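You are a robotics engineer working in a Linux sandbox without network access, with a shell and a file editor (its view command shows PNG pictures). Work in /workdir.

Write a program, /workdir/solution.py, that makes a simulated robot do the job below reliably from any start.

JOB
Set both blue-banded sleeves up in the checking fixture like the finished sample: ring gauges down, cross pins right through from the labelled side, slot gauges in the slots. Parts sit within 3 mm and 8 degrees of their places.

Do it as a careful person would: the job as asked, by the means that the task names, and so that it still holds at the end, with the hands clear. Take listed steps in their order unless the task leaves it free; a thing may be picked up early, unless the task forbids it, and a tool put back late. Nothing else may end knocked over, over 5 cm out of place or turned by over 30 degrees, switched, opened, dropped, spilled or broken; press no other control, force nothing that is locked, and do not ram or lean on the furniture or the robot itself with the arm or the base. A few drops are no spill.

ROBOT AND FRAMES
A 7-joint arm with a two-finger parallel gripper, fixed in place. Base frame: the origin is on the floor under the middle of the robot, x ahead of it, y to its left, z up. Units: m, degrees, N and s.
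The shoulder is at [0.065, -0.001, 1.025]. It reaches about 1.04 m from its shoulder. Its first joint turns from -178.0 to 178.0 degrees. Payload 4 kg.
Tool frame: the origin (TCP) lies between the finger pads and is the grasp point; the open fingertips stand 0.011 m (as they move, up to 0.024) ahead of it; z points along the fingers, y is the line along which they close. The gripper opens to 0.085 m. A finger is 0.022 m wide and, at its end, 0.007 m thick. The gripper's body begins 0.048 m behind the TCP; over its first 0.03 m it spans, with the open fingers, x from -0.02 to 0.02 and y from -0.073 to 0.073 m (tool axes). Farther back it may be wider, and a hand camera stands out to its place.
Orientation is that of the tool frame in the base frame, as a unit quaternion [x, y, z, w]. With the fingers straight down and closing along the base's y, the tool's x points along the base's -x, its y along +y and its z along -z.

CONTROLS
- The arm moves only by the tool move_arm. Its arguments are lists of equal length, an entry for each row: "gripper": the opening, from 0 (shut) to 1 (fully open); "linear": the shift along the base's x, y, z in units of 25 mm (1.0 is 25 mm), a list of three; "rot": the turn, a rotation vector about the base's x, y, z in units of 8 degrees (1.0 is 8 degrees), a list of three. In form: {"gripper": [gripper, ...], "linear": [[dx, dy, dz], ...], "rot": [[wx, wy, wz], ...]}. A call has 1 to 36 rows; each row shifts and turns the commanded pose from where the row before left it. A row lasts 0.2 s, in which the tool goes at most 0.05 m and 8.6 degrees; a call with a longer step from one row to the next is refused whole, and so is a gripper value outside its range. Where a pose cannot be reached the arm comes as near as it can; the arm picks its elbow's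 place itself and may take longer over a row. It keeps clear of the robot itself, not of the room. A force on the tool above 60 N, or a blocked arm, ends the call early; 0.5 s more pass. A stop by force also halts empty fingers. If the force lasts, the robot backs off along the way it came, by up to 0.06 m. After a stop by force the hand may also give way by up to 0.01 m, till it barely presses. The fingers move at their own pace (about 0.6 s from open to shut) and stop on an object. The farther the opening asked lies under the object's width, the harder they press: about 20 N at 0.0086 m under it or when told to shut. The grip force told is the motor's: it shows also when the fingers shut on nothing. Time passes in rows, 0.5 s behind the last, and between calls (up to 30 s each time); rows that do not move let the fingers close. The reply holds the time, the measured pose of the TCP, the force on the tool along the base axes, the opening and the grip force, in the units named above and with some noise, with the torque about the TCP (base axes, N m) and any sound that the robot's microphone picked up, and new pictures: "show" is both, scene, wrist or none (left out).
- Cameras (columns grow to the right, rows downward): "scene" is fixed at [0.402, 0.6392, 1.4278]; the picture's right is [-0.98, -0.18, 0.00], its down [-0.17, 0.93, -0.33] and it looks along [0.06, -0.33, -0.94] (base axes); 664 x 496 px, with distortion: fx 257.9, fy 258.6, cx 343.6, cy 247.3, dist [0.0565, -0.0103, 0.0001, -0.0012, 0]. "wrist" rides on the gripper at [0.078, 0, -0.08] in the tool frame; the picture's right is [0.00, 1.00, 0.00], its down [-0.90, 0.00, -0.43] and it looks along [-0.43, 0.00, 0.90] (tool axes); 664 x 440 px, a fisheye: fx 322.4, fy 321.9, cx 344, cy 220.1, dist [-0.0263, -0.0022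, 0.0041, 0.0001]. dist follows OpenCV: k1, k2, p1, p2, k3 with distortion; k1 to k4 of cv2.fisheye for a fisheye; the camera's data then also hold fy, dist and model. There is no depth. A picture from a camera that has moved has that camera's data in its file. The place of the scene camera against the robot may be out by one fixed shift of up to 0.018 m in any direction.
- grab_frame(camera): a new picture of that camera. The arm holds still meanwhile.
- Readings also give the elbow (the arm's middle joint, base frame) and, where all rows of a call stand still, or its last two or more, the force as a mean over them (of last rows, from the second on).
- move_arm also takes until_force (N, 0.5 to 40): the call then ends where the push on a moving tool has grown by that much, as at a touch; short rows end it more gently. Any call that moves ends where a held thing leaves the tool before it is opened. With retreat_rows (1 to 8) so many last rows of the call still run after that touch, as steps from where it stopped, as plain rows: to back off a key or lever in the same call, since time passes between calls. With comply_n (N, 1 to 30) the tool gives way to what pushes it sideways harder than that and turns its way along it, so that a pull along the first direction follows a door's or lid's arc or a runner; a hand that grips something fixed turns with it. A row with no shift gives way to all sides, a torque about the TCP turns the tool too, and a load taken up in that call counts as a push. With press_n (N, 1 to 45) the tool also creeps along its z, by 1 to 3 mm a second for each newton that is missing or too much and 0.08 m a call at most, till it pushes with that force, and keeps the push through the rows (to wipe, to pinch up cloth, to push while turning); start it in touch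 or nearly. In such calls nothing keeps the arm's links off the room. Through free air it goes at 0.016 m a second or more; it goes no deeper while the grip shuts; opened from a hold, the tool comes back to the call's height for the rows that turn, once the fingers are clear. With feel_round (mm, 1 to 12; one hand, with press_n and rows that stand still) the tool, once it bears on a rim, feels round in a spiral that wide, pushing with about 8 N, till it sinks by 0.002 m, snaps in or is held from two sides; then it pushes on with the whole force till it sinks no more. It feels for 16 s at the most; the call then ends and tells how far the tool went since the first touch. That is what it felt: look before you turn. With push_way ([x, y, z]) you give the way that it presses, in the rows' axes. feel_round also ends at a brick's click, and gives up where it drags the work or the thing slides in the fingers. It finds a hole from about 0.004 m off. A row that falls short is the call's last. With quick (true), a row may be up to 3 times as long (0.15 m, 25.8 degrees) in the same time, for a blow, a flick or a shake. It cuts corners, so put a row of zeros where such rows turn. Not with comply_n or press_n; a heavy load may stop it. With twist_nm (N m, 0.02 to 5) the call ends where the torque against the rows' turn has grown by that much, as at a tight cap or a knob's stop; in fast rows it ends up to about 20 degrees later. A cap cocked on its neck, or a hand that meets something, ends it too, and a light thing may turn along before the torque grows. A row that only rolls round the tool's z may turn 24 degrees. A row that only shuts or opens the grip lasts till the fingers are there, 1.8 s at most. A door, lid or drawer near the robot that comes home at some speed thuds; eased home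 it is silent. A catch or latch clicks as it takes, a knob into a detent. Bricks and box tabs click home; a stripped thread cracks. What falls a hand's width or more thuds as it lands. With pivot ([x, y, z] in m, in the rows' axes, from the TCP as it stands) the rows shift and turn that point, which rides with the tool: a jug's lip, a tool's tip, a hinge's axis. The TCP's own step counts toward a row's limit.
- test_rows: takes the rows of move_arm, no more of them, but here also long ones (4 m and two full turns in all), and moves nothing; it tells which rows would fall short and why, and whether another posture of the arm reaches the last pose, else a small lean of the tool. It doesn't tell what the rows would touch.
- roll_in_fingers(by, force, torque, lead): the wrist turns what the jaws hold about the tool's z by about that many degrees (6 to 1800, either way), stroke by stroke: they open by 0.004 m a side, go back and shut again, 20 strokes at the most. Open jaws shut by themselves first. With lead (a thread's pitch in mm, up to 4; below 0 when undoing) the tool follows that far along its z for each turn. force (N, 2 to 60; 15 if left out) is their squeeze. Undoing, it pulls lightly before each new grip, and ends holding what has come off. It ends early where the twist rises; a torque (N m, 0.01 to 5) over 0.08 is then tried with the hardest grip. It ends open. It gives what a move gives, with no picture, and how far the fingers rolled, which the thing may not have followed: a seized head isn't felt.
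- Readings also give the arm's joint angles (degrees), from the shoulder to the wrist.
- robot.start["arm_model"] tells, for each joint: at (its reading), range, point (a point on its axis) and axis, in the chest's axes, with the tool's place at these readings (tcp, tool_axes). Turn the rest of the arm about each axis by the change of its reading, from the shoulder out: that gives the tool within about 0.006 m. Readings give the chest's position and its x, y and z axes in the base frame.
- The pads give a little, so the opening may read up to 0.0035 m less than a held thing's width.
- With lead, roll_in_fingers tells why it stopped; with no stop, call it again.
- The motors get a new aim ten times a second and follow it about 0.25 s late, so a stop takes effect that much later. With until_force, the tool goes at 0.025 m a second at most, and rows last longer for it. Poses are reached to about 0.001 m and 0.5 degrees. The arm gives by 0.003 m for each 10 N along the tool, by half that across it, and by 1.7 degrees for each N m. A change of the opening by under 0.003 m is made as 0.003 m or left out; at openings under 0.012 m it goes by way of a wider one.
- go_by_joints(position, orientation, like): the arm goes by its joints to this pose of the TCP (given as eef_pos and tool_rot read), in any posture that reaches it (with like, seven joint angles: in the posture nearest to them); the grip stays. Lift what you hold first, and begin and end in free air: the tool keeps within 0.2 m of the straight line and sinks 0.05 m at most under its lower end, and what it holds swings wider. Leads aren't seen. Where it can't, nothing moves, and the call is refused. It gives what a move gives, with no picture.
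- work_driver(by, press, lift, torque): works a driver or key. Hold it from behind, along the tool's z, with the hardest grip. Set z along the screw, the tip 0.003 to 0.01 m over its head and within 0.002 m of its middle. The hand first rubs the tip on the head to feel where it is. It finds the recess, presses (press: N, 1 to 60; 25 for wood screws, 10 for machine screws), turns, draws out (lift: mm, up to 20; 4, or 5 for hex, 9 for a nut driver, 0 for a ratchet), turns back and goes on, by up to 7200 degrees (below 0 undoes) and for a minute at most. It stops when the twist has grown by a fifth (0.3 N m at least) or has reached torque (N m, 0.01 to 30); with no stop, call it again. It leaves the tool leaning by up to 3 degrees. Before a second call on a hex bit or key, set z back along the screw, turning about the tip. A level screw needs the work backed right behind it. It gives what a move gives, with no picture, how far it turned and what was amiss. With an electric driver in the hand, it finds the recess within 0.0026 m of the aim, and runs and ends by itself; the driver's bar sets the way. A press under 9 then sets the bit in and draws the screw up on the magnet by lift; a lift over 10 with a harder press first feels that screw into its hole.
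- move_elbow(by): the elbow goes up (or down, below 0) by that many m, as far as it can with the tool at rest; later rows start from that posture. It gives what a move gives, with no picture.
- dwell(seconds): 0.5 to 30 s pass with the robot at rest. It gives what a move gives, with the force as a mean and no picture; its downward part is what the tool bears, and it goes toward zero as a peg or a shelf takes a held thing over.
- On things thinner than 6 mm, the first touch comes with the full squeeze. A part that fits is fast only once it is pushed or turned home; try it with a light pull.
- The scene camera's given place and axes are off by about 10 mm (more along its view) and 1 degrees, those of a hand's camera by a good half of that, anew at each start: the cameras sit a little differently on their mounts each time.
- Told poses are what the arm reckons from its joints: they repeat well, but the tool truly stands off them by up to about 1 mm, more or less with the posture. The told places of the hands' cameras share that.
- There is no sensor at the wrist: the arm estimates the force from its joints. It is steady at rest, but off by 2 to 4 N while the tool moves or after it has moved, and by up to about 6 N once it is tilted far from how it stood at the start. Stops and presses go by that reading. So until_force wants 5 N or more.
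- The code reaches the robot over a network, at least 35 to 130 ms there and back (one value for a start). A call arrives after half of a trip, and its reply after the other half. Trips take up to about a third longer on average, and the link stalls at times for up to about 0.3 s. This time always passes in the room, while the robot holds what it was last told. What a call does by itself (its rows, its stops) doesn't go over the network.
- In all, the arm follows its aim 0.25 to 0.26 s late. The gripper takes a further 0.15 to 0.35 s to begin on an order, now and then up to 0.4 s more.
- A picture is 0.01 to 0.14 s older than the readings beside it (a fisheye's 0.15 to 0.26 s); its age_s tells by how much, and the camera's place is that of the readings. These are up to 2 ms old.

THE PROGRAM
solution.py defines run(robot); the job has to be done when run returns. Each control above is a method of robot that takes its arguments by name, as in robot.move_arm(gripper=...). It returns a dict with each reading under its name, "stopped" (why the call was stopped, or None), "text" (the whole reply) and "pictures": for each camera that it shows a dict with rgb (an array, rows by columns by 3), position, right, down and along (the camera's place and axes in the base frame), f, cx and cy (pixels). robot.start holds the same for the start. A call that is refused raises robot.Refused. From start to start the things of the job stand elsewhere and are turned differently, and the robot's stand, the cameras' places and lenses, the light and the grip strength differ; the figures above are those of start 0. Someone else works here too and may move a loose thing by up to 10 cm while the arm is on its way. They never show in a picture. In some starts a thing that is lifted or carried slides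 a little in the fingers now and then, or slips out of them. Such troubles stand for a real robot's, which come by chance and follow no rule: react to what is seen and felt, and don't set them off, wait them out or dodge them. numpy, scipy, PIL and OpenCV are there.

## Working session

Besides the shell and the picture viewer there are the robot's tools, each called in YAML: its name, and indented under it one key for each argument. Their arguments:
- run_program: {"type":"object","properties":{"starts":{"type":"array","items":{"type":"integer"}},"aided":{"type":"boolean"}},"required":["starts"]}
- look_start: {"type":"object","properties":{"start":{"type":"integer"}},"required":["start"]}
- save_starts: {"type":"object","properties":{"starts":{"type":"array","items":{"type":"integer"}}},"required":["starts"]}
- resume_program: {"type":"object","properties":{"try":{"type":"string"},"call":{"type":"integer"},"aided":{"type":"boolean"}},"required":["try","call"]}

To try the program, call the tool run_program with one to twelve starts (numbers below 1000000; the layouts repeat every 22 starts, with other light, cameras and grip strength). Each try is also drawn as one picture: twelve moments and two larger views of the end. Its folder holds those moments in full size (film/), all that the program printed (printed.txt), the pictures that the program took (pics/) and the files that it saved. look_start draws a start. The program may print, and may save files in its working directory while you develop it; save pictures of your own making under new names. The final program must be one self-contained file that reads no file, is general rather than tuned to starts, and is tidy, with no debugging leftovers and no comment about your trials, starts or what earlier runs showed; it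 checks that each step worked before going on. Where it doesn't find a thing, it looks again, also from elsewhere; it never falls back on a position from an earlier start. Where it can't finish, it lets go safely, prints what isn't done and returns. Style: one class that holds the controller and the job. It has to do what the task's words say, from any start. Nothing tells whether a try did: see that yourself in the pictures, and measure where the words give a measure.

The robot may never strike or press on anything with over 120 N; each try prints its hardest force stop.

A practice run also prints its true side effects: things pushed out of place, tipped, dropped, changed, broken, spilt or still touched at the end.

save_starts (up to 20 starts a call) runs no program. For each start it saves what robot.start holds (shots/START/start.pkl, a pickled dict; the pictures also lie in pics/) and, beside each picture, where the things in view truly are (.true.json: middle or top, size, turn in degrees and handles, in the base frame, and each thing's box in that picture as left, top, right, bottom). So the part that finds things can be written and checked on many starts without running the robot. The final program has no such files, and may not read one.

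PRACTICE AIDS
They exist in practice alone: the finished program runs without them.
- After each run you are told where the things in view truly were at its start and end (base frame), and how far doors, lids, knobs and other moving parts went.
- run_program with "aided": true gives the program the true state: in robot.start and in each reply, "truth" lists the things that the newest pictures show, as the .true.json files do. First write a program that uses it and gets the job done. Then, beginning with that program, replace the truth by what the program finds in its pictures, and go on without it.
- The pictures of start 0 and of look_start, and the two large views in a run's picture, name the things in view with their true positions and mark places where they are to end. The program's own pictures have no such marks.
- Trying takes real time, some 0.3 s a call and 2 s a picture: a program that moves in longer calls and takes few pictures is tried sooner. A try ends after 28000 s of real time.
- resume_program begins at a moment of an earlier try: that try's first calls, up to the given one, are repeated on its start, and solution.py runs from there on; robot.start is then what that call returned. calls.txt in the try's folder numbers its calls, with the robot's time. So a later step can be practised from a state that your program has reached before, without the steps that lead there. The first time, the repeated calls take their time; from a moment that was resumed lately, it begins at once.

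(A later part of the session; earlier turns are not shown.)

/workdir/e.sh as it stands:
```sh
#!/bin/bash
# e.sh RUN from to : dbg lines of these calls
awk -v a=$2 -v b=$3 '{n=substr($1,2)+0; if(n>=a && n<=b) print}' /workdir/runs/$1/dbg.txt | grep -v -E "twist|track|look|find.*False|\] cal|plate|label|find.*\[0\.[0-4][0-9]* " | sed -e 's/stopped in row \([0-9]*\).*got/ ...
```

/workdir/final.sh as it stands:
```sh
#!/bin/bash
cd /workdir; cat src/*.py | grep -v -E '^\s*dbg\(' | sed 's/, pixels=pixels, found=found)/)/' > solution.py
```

```bash
cd /workdir && ./e.sh 026_start54 22 130 | grep -E "FLIP|find sleeve|plan|put down|TROUBLE|stopped|shut|hover"
```

```text
[22] find sleeve [398.08 689.33 735.04] [0. 0. 1.] [0.65 0.42] True True
[22] find sleeve [312.52 237.2 735.04] [-0. -0. 1.] [0.65 0.4 ] True True
[22] plan sleeve 2.9 86.7 open 0.056 0.014 lean 30.0 heading -62.0
[28] shut 0.034 21.6 [-0.4 0.06 -0.4 ]
[28] put down 54.894 56 32.653 slope -4.163
[40] find sleeve [462.14 189.51 753.11] [-0.01 1. -0. ] [0.8 0.81] True True
[40] FLIP 0 [-0.01 1. -0. ]
[40] plan sleeve 12.4 15.1 open 0.056 0.042 lean 60.0 heading 90.0
[46] plan sleeve 12.4 15.1 open 0.056 0.042 lean 60.0 heading 90.0
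[46] drag plan 0.020 [30 0] [-0.03 0.03 0. ]
[46] plan sleeve 11.6 19.2 open 0.056 0.042 lean 37.0 heading 86.0
[52] shut 0.034 21.7 [ 0.21 0.37 -0.33]
[52] put down 2.096 -30 0.004 slope 89.829
[64] find sleeve [457.25 236.88 792.9 ] [-0.01 0. -1. ] [0.69 0.38] True True
[64] FLIP 1 [-0.01 0. -1. ]
[64] plan sleeve 2.9 86.7 open 0.056 0.014 lean 30.0 heading -36.0
[66] hover sleeve [0.74 0.76] [ 0.19 -0.18 0. 0. -0. 0. ]
[70] shut 0.034 21.7 [ 0.42 -0.38 0.16]
[70] TROUBLE a sleeve has to be taken another way
[70] put down 58.597 56 31.985 slope -3.601
[84] find sleeve [464.82 234.07 752.47] [-0.5 0.87 0. ] [0.78 0.78] True True
[84] plan sleeve 14.3 21.0 open 0.056 0.042 lean 42.0 heading -55.0
[90] hover sleeve [0.76 0.83] [-0.26 0.22 -0. -0. -0. 0.19]
[90] plan sleeve 14.3 21.0 open 0.056 0.042 lean 42.0 heading -55.0
[90] drag plan 0.592 [0 0] [-0. -0.04 0. ]
[90] plan sleeve 13.6 25.3 open 0.056 0.042 lean 42.0 heading -66.0
[92] hover sleeve [0.78 0.83] [-0.03 -0.54 0. 0. 0. -0.19]
[95] stopped r4 [0.83 0.09 6.09]
[95] TROUBLE a sleeve could not be reached with the fingers
[101] find sleeve [464.86 233.67 752.66] [-0.49 0.87 0.01] [0.8 0.79] True True
[101] plan sleeve 14.0 21.7 open 0.056 0.042 lean 37.0 heading -65.0
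[107] hover sleeve [0.79 0.82] [-0.17 0.08 0. 0. 0. 0.11]
[107] plan sleeve 14.0 21.7 open 0.056 0.042 lean 37.0 heading -65.0
[107] drag plan 0.684 [0 0] [-0. -0.04 0. ]
[107] plan sleeve 15.2 21.9 open 0.056 0.042 lean 42.0 heading -66.0
[109] hover sleeve [0.8 0.83] [-0.58 -0.24 -0. 0. 0. 0.17]
[113] shut 0.034 21.5 [-0.01 -0. -0.3 ]
[127] plan sleeve 0.9 1.8 open 0.056 0.042 lean 5.0 heading -3.0
[129] hover sleeve [0.69 0.6 ] [ 0.01 0.07 -0. -0. 0. -0. ]
```

```bash
cd /workdir && ./final.sh && python lint.py && cp solution.py final_v1.py && grep -n -i -E "dbg|start [0-9]|trial|truth|open\(|pickle|import " solution.py; sed -n '150,$p' src/a_geo.py; sed -n '123,$p' src/b_models.py; cat src/c_see.py src/d_find.py | grep -v -E '^\s*dbg\('
```

```text
unused def __init__
no doc __init__
1417 lines False
6:from itertools import combinations, product
7:from types import SimpleNamespace
9:import cv2
10:import numpy as np
11:from scipy.spatial.transform import Rotation
640:        trials = []
646:            trials.append((likeness, pose))
647:        trials.sort(key=lambda trial: -trial[0])
648:        poses = [pose for likeness, pose in trials[:4 if any_way else 1] if likeness > 0.18]
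    near, far = np.maximum(near, ends.min(1)), np.minimum(far, ends.max(1))
    if solid.bore:
        first, last = through(solid.bore)
        hollow = (first < near) & (near < last)
        near, face = np.where(hollow, last, near), np.where(hollow, -1, face)
    return np.where((near < far) & (near > 0), near, np.inf), face


def cast(bodies, eyes, ways):
    """Depth, paint and face of the first of the (pose, solids) bodies that each ray meets."""
    depth, paint, face = np.full(len(ways), np.inf), np.zeros(len(ways), int), np.zeros(len(ways), int)
    for pose, solids in bodies:
        own_eyes, own_ways = (eyes - pose[:3, 3]) @ pose[:3, :3], ways @ pose[:3, :3]
        for solid in solids:
            reach, met = pierce(solid, own_eyes, own_ways)
            first = reach < depth - 1e-6
            depth[first], face[first] = reach[first], met[first]
            paint[first] = np.where((met[first] < 0) & (solid.paint == BLUE), STEEL, solid.paint)
    return depth, paint, face


def outlines(solids, eye, spacing):
    """Points, tangents and trust along every line of the solids that may show as an edge from the eye."""
    points, tangents, trust = [], [], []
    for solid in solids:
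        if solid.corners is None:
            for radius, z in [*zip(solid.radii, solid.z)] + [(solid.bore, z) for z in solid.z if solid.bore]:
                ring = circle(int(2 * np.pi * radius / spacing) + 4)
                points += list(np.c_[solid.at + radius * ring, np.full(len(ring), z)])
                tangents += list(np.c_[-ring[:, 1], ring[:, 0], np.zeros(len(ring))])
            out = eye[:2] - solid.at
            grazing = bearing(out) * DEG + np.arccos(min(1, solid.radii[0] / length(out))) * np.array([1, -1])
            lines = [np.c_[solid.at + np.outer(solid.radii, [np.cos(angle), np.sin(angle)]), solid.z]
                     for angle in grazing]
        else:
            lines = [np.c_[[corner, corner], solid.z] for corner in solid.corners]
            lines += [np.c_[[a, b], [z, z]] for a, b in zip(solid.corners, np.roll(solid.corners, -1, 0))
                      for z in solid.z]
        for a, b in lines:
            count = int(length(b - a) / spacing) + 1
            points += list(a + np.outer((np.arange(count) + 0.5) / count, b - a))
            tangents += [unit(b - a)] * count
        trust += [solid.trust] * (len(points) - len(trust))
    return np.array(points), np.array(tangents), np.array(trust)


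# ------------------------------------------------------------------------------ the parts and the hand
def landings(kind, grips, width, tilts):
    """For each grip and tilt of the hand: the TCP's height when a part is set down, and how poorly it then lands."""
    ups = np.array([grip_turn(0, tilt)[2, :3] for tilt in tilts])
    own_ups = ups @ np.swapaxes(grips[:, :3, :3], 1, 2)
    part_depth = (own_ups * grips[:, None, :3, 3]).sum(-1) - (own_ups @ SKINS[kind].T).min(-1)
    height = np.maximum(part_depth, 2 * MM - (ups @ hand_hull(width).T).min(-1))
    part, slopes = PARTS[kind], 90 - angle_between(own_ups, UP)
    poor = np.min([poor + 30 * ((slopes - slope) / part.rocking) ** 2 for slope, poor in part.rests.items()], 0)
    return height, poor + 2 * (height - part_depth) / MM


# ---------------------------------------------------------------------------------------- pictures

def project(lens, points):
    """Pixels of points in the frame of a fisheye camera."""
    out = length(points[..., :2]) + 1e-12
    angle = np.arctan2(out, points[..., 2])
    return points[..., :2] * (angle * np.polyval(lens.bend, angle ** 2) / out)[..., None] * lens.focus + lens.centre


def unproject(lens, pixels):
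    flat = (pixels - lens.centre) / lens.focus
    angle = length(flat)
    for _ in range(6):
        angle = length(flat) / np.polyval(lens.bend, angle ** 2)
    return np.concatenate([unit(flat) * np.sin(angle)[..., None], np.cos(angle)[..., None]], -1)


def within(view, pixels):
    """Whether pixels lie in the picture and in the fisheye's circle."""
    inside = ((pixels > 4) & (pixels < np.array(view.paints.shape[::-1]) - 5)).all(-1)
    return inside & (length(pixels - view.lens.centre) < 1.02 * view.lens.focus[0])


def pick(image, pixels, how=cv2.INTER_CUBIC):
    """The image's values at any array of pixels."""
    flat = pixels.reshape(-1, 2).astype(np.float32)
    padded = np.pad(flat, ((0, 1024 - len(flat) % 1024), (0, 0))).reshape(-1, 1024, 2)
    values = cv2.remap(image, padded, None, how, borderMode=cv2.BORDER_REPLICATE)
    return values.reshape(-1, *image.shape[2:])[:len(flat)].reshape(*pixels.shape[:-1], *image.shape[2:])


def bench_colour(rgb):
    """The commonest of the bright, pale colours."""
    pixels = rgb[::4, ::4].reshape(-1, 3)
    pale = np.r_[pixels[pixels.min(1) > 0.7 * pixels.max(1) + 5], [[128] * 3]].astype(np.float32)
    return np.median(pale[pale.mean(1) >= 0.8 * np.percentile(pale.mean(1), 85)], 0)


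def label_paints(balanced):
    hue, saturation, value = cv2.split(cv2.cvtColor(cv2.GaussianBlur(balanced, (0, 0), 0.7), cv2.COLOR_RGB2HSV))
    coloured = saturation * value > 0.09
    return np.select(
        [coloured & (saturation > 0.38) & (hue > 13) & (hue < 33),
         coloured & (saturation > 0.22) & (hue > 118) & (hue < 160),
         coloured & (saturation > 0.25) & (hue > 219) & (hue < 240),
         value < 0.58,
         (saturation > 0.04) & (saturation < 0.25) & (hue > 185) & (hue < 270),
         (saturation < 0.12) & (value < 1.25)],
        [ORANGE, GREEN, BLUE, DARK, STEEL, BENCH], NOTHING).astype(np.uint8)


def blobs(view, camera, paint):
    """The way to each patch of a paint, and the angle over which it spreads. A hole stands for the ring round it."""
    outlines_found, _ = cv2.findContours((view.paints == paint).astype(np.uint8), cv2.RETR_LIST, cv2.CHAIN_APPROX_NONE)
    for outline in outlines_found:
        area = cv2.contourArea(outline, oriented=True)
        if area < -5 or (area > 30 and paint == DARK):
            ways = unproject(view.lens, outline[:, 0]) @ camera[:3, :3].T
            yield unit(ways.mean(0)), length(ways - ways.mean(0)).max() * (1 if area < 0 else 1.6)


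def widen(heights, margin):
    size = 2 * round(margin / CELL) + 1
    return cv2.dilate(heights, cv2.getStructuringElement(cv2.MORPH_ELLIPSE, (size, size)))


def on_the_level(thing):
    """How far a thing that rests on the bench may be off: only along the bench and about the upright."""
    round_from_above = thing.kind != FIXTURE and abs(thing.pose[2, 2]) > 0.98
    return np.array([10 * MM, 10 * MM, 0, 0, 0, 0 if round_from_above else 10 * DEG])


def by(shifts, turns):
    """A spread for a fit, given in mm and degrees."""
    return lambda _: np.r_[np.ones(3) * shifts * MM, np.ones(3) * turns * DEG]

# How the picture's colour changes on passing onto a paint.
CUES = np.zeros((8, 3))
CUES[[DARK, ORANGE, GREEN, BLUE]] = [(-0.33, -0.33, -0.33), (0.7, 0, -0.7), (-0.6, 1, -0.4), (-0.6, -0.3, 0.9)]


def visible_edges(pose, solids, others, eye, spacing):
    """Points of a body that show as edges, with the direction across each edge, its colour step and trust."""
    points, tangents, trust = outlines(solids, place(inverse(pose), eye), spacing)
    sights = place(pose, points) - eye
    far = length(sights)
    across = np.cross(tangents @ pose[:3, :3].T, unit(sights))
    shows = length(across) > 0.15
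    across = unit(across)
    either_side = [unit(sights + side * 0.12 * MM * across) for side in (-1, 1)]
    depth, paint, face = (x.reshape(2, -1) for x in cast([(pose, solids)], eye, np.concatenate(either_side)))
    depth = np.minimum(depth, 9)
    crease = (face[0] != face[1]) & (solids is SHAPES[FIXTURE])
    shows &= (depth.max(0) > far - MM) & ((paint[0] != paint[1]) | (abs(depth[0] - depth[1]) > 4 * MM) | crease)
    for side in (-1, 1):
        shows[shows] = cast(others, eye, unit(sights + side * 1.2 * MM * across)[shows])[0] > far[shows] - MM
    return points[shows], sights[shows], across[shows], (CUES[paint[1]] - CUES[paint[0]])[shows], trust[shows]


def find_edges(view, camera, pose, solids, others, reach):
    """Looks for a body's edges within some pixels of where they should be. Each find is a plane through the eye."""
    spacing = 3 * length(pose[:3, 3] - camera[:3, 3]) / view.lens.focus[0]
    points, sights, across, cues, trust = visible_edges(pose, solids, others, camera[:3, 3], min(spacing, 2 * MM))
    pixels = project(view.lens, sights @ camera[:3, :3])
    normals = unit(project(view.lens, (sights + 1e-5 * across) @ camera[:3, :3]) - pixels)
    points, pixels, normals, cues, trust = (x[within(view, pixels)] for x in (points, pixels, normals, cues, trust))
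    tangents, steps = normals[:, ::-1] * [-1, 1], np.arange(-reach - 1, reach + 1.1, 0.5)
    profiles = sum(pick(view.image, (pixels + k * tangents)[:, None] + steps[:, None] * normals[:, None])
                   for k in (-1, 0, 1)) / 3
    slopes = profiles[:, 2:] - profiles[:, :-2]
    cued = cues.any(1)
    strength = np.where(cued[:, None], np.einsum("nsc,nc->ns", slopes, cues), abs(slopes.mean(2)))
    before, here, after, steps = strength[:, :-2], strength[:, 1:-1], strength[:, 2:], steps[2:-2]
    peaks = np.where((here >= before) & (here > after), here, 0)
    best = np.arange(len(peaks)), (np.sqrt(np.maximum(peaks, 0)) * np.exp(-(steps / reach) ** 2)).argmax(1)
    offsets = steps[best[1]] + 0.25 * (before - after)[best] / np.minimum((before - 2 * here + after)[best], -1e-6)
    offsets = np.clip(offsets, -reach, reach)
    found = pixels + offsets[:, None] * normals
    planes = unit(np.cross(unproject(view.lens, found + tangents / 2), unproject(view.lens, found - tangents / 2)))
    weights = np.clip(peaks[best] / 0.06, 0, 1) * (peaks[best] > 0.01)
    return SimpleNamespace(points=points, planes=planes * view.lens.focus[0],
                           weights=weights * trust * np.where(cued, 1, 0.6),
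                           support=weights * np.exp(-offsets ** 2 / 2), pixels=pixels, found=found)


class Mishap(Exception):
    """A step went wrong; the job goes on from whatever is then seen."""


class Hopeless(Mishap):
    """The job cannot go on."""


class Job:
    """Sees the bench through the wrist camera, moves the arm and does the job."""

    def __init__(self, robot):
        self.robot = robot
        self.read(robot.start)
        camera = robot.start["pictures"]["wrist"]
        axes = Rotation.from_matrix(np.array([camera["right"], camera["down"], camera["along"]]).T).as_matrix()
        self.told_mount = inverse(self.tool) @ np.block([[axes, np.c_[camera["position"]]], [0, 0, 0, 1]])
        self.mount = self.told_mount
        self.shoulder = np.add(robot.start["chest position"], [robot.start["arm_model"]["point"][0][0], 0, 0])
        self.aim = self.tool            # the commanded pose, from which the next row counts
        self.opening = FULL_OPENING
        self.held = None
        self.bench = None               # the height of the bench's top
        self.fixture = None
        self.ready = False
        self.area = None                # where the fixture first stood, with y pointing away from the robot
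        self.corner = np.zeros(2)       # the origin of the two maps below
        self.clutter = None             # how high anything may stand on each cell of the bench
        self.sightings = None           # how often each cell was seen bare
        self.things = []
        self.last_seen = {}             # where to look first for a lost part of a kind
        self.refuted = []               # points where a part was believed to be, and was not
        self.shunned = []               # poses of the tool that did not serve
        self.urge_to_drag = 0           # grows with every grip that fails, and shrinks with every drag
        self.doubtful = False           # whether the fixture has to be looked over

    def read(self, reply):
        self.reply = reply
        self.tool = shift(reply["eef_pos"]) @ turn(Rotation.from_quat(reply["tool_rot"]).as_rotvec())
        self.width = reply["gripper_width"]
        return reply

    # -------------------------------------------------------------------------------------- seeing

    def new_view(self):
        """The newest wrist picture, with its colours taken relative to the bench's."""
        camera = self.reply["pictures"]["wrist"]
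        lens = SimpleNamespace(focus=np.array([camera["f"], camera["fy"]]),
                               centre=np.array([camera["cx"], camera["cy"]]), bend=np.r_[camera["dist"][::-1], 1])
        rgb = camera["rgb"].astype(np.float32)
        image = rgb / bench_colour(rgb)
        return SimpleNamespace(lens=lens, image=image, paints=label_paints(image), tool=self.tool,
                               hand=hand_body(self.tool, self.width), hints={})

    def surroundings(self, thing, view):
        """The bodies that may hide a thing in a view."""
        return [view.hand] + [(other.pose, SHAPES[other.kind]) for other in self.things
                              if other is not thing and length(other.pose[:3, 3] - thing.pose[:3, 3]) < 0.17]

    def fit(self, things, views, spread, reaches=(6, 4, 3, 2), axes=np.eye(3), calibrate=False):
        """Moves things till their edges lie on those in the views.

        spread(thing) tells how far each may be off along and about the axes. A calibration also
        adjusts the camera's mount and the bench's height. A view may hint where to look first for a kind of thing.
        """
        frame = np.kron(np.eye(2), axes)
        spreads = np.concatenate([np.array([8 * MM] * 3 + [1.5 * DEG] * 3 + [10 * MM]) * calibrate]
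                                 + [spread(thing) for thing in things])
        stiffness, moved = (spreads + 1e-8) ** -2, np.zeros(len(spreads))
        for reach in reaches:
            finds = [(7 + 6 * i, thing, view,
                      find_edges(view, view.tool @ self.mount, view.hints.pop(thing.kind, thing.pose),
                                 SHAPES[thing.kind], self.surroundings(thing, view), reach))
                     for i, thing in enumerate(things) for view in views
                     if length(thing.pose[:3, 3] - view.tool[:3, 3]) < 0.45]
            for _ in range(5):
                normal, pull = np.diag(stiffness), stiffness * moved
                for first, thing, view, edges in finds:
                    camera, points = view.tool @ self.mount, place(thing.pose, edges.points)
                    sights = points - camera[:3, 3]
                    planes = edges.planes @ camera[:3, :3].T / length(sights)[:, None]
                    misses = (planes * sights).sum(1)
                    slopes = np.c_[-planes @ view.tool[:3, :3], np.cross(planes, sights) @ view.tool[:3, :3],
                                   planes[:, 2], np.c_[planes, np.cross(points - thing.pose[:3, 3], planes)] @ frame]
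                    weights = 0.3 * edges.weights / (1 + (misses / (0.3 * reach)) ** 2)
                    unknowns = np.r_[:7, first:first + 6]
                    normal[np.ix_(unknowns, unknowns)] += slopes.T @ (slopes * weights[:, None])
                    pull[unknowns] += slopes.T @ (weights * misses)
                change = -np.linalg.solve(normal, pull)
                moved += change
                if calibrate:
                    self.mount, self.bench = nudged(self.mount, change[:6]), self.bench + change[6]
                for thing, own in zip(things, change[7:].reshape(-1, 6)):
                    thing.pose = shift(change[6] * UP) @ nudged(thing.pose, frame @ own)
        for thing in things:
            support = np.concatenate([[]] + [edges.support for _, other, _, edges in finds if other is thing])
            thing.in_sight, thing.support = len(support), support.sum() / (len(support) + 10)

    def sightlines(self, thing, views):
        """Rays round a part's mark from every view: whether each shows the part's paint, and what else it meets."""
        part, centre = PARTS[thing.kind], mark_of(thing)
        disc = grid(*[np.linspace(-1, 1, 26)] * 2, [0])
        disc = 1.4 * part.size * disc[length(disc) < 1]
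        rays = [np.zeros((0, 10))]
        for number, view in enumerate(views):
            camera = view.tool @ self.mount
            eye = camera[:3, 3]
            ways = unit(centre - eye + place(swing(UP, centre - eye), disc))
            pixels = project(view.lens, ways @ camera[:3, :3])
            if length(centre - eye) < 0.5 and within(view, pixels).mean() > 0.5:
                free, met, _ = cast(self.surroundings(thing, view), eye, ways)
                excused = met != NOTHING if part.paint == DARK else met == part.paint
                shown = pick(view.paints, pixels, cv2.INTER_NEAREST) == part.paint
                source = np.tile(np.r_[number, eye], (len(ways), 1))
                rays.append(np.c_[source, ways, free, shown, excused][within(view, pixels)])
        rays = np.concatenate(rays)
        return SimpleNamespace(view=rays[:, 0], eyes=rays[:, 1:4], ways=rays[:, 4:7], free=rays[:, 7],
                               shown=rays[:, 8] > 0, excused=rays[:, 9] > 0)

    def overlap(self, kind, pose, rays, presumed=0, level=False):
        """How well a part's paint covers what the rays show (0 to 1), and a shift that would centre it better.

        With little paint in sight the answer tends to the presumed one.
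        """
        depth, paint, _ = cast([(pose, SHAPES[kind])], rays.eyes, rays.ways)
        due = (paint == PARTS[kind].paint) & (depth <= rays.free)
        shown = rays.shown & (due | ~rays.excused)
        offsets, ways, weights = [np.zeros(3)], [UP], [0]
        for number in np.unique(rays.view):
            a, b = due & (rays.view == number), shown & (rays.view == number)
            if a.any() and b.any():
                offsets.append((rays.ways[b].mean(0) - rays.ways[a].mean(0)) * depth[a].mean())
                ways.append(unit(rays.ways[a].mean(0)))
                weights.append(min(a.sum(), b.sum()))
        likeness = ((due & shown).sum() + 25 * presumed) / ((due | shown).sum() + 25)
        return likeness, crossing(np.array(offsets), np.array(ways), weights, (2, 2, 1e9 if level else 2))

    def best_fit(self, part, poses, views, spread, reaches=(6, 4, 3, 2), axes=np.eye(3), presumed=0):
        """Fits a part from each of some poses, and keeps the result that explains the views best."""
        results = []
        for part.pose in poses:
            self.fit([part], views, spread, reaches, axes)
            likeness = 0
            if part.kind != FIXTURE:
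                likeness = self.overlap(part.kind, part.pose, self.sightlines(part, views), presumed)[0]
            results.append((part.pose, part.support, likeness))
        part.pose, part.support, part.likeness = max(results, key=lambda result: result[1] + result[2])

    def spots(self, kind, views, any_way):
        """Points where a part's mark may be: patches of its paint and size, at its resting height or seen twice."""
        part, sights = PARTS[kind], []
        for view in views:
            camera = view.tool @ self.mount
            sights.append([(camera[:3, 3], *blob) for blob in blobs(view, camera, part.paint)])
        if any_way:
            groups = [(a, b) for first, second in combinations(sights, 2) for a in first for b in second
                      if a[1] @ b[1] < np.cos(10 * DEG)]
        else:
            groups = [(sight,) for of_view in sights for sight in of_view]
        points = []
        for group in groups:
            eyes, ways, spreads = map(np.array, zip(*group))
            rest = self.bench + (PIN_REST if kind == PIN else part.mark)
            point = crossing(eyes, ways, [1, 1]) if any_way else eyes[0] + ways[0] * (rest - eyes[0, 2]) / ways[0, 2]
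            far = ((point - eyes) * ways).sum(1)
            sizes, miss = far * spreads / part.size, length(eyes + far[:, None] * ways - point).sum()
            # A part that has fallen may hide most of its paint, or merge with a shadow.
            least, most = (0.35, 1.9) if any_way else (0.55, 1.3)
            if (-0.025 < point[2] - self.bench < 0.11 and miss < 0.7 * part.size and far.max() < 0.5
                    and least < sizes.min() and sizes.max() < most):
                points.append((miss + 0.02 * far.mean(), point))
        distinct = []
        for _, point in sorted(points, key=lambda entry: entry[0]):
            if all(length(point - other) > 0.7 * part.size for other in distinct):
                distinct.append(point)
        return distinct

    def recognise(self, kind, point, views, any_way):
        """The part whose mark lies near a point, in the pose that explains the views best; None if none does."""
        turns = [lying(heading) for heading in range(0, 180, 15)] if kind == PIN else [np.eye(4)]
        if any_way:
            turns += [pitch(180)] + [lying(heading) @ turn([slope * DEG, 0, 0]) for slope in (0, 25, 55)
                                     for heading in range(0, 360 if slope else 180, 20 if slope < 50 else 45)]
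        to_foot = shift(-PARTS[kind].mark * UP)
        rays = self.sightlines(SimpleNamespace(kind=kind, pose=shift(point) @ to_foot), views)
        trials = []
        for rotation in turns:
            pose = shift(point) @ rotation @ to_foot
            for _ in range(3):
                likeness, better = self.overlap(kind, pose, rays, level=not any_way)
                pose = shift(better) @ pose
            trials.append((likeness, pose))
        trials.sort(key=lambda trial: -trial[0])
        poses = [pose for likeness, pose in trials[:4 if any_way else 1] if likeness > 0.18]
        if kind == PIN or (any_way and kind != RING):
            poses += [pose @ inverse(to_foot) @ pitch(180) @ to_foot for pose in poses]
        if not poses:
            return None
        part = SimpleNamespace(kind=kind, pose=None)
        self.best_fit(part, poses, views, by(5, 10) if any_way else on_the_level)
        for _ in range(2 * any_way * (part.likeness > 0.4)):
            self.best_fit(part, [part.pose], views, by(5, 10))
        part.score = part.support + part.likeness - 0.1 * any_way
        return part

    def notches(self, sleeve, view):
        """How well a view shows the rims of a sleeve's four holes and slots, for each degree of a quarter turn."""
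        hole, slot = circle(16), grid((-1, 1), (12.5, 13.5, 14.5, 15.5))
        sides = []
        for beside in (-0.4, 0.4):
            across, height = (3.7 + beside) * hole.T
            sides.append(MM * np.r_[np.c_[np.sqrt(17 ** 2 - across ** 2), across, 37 + height],
                                    np.c_[slot[:, 1], slot[:, 0] * (2.5 + beside), np.full(len(slot), 58)]])
        turns = np.array([(sleeve.pose @ yaw(angle))[:3, :3].T for angle in range(360)])
        camera = view.tool @ self.mount
        sights = np.array(sides)[:, None] @ turns + sleeve.pose[:3, 3] - camera[:3, 3]
        pixels = project(view.lens, sights @ camera[:3, :3])
        greys = np.log(np.maximum(pick(view.image, pixels).mean(-1), 0) + 0.1)
        ways, far = unit(sights[0]), length(sights[0])
        facing = -(np.repeat(np.eye(3)[[0, 2]], (len(hole), len(slot)), 0) @ turns * ways).sum(-1)
        free = cast(self.surroundings(sleeve, view), camera[:3, 3], ways.reshape(-1, 3))[0].reshape(far.shape)
        weights = np.clip(2 * facing - 0.3, 0, 1) * within(view, pixels[0]) * (free > far + MM)
        edges = np.sqrt(abs(greys[0] - greys[1]))
        return ((edges - (edges * weights).sum() / (weights.sum() + 1)) * weights).reshape(4, 90, -1).sum((0, 2))
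```

```bash
cd /workdir && sed -i 's/trials.sort(key=lambda trial: -trial\[0\])/matches.sort(key=lambda match: -match[0])/; s/\btrials\b/matches/g' src/d_find.py && ./final.sh && python lint.py && grep -n matches solution.py && cp solution.py final_v1.py && python -c "import solution" && tail -20 solution.py
```

```text
unused def __init__
no doc __init__
1417 lines False
640:        matches = []
646:            matches.append((likeness, pose))
647:        matches.sort(key=lambda match: -match[0])
648:        poses = [pose for likeness, pose in matches[:4 if any_way else 1] if likeness > 0.18]
            print(f"Trouble: {trouble}.")
            return False

    def lower_and_let_go(self):
        if self.held:
            self.glide(shift((self.bench - self.aim[2, 3]) * UP) @ self.aim, 0.004, until_force=6)
            self.let_go()

    def run(self):
        for _ in range(60):
            if self.attempt(self.step):
                break
        for action in (self.free_hand, self.lower_and_let_go, self.rise):
            self.attempt(action)
        missing = [f"{station} {kind}" for kind, station in self.undone()]
        print(f"Not done: {', '.join(missing)}." if missing else "Both sleeves are set up.")


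def run(robot):
    Job(robot).run()
```

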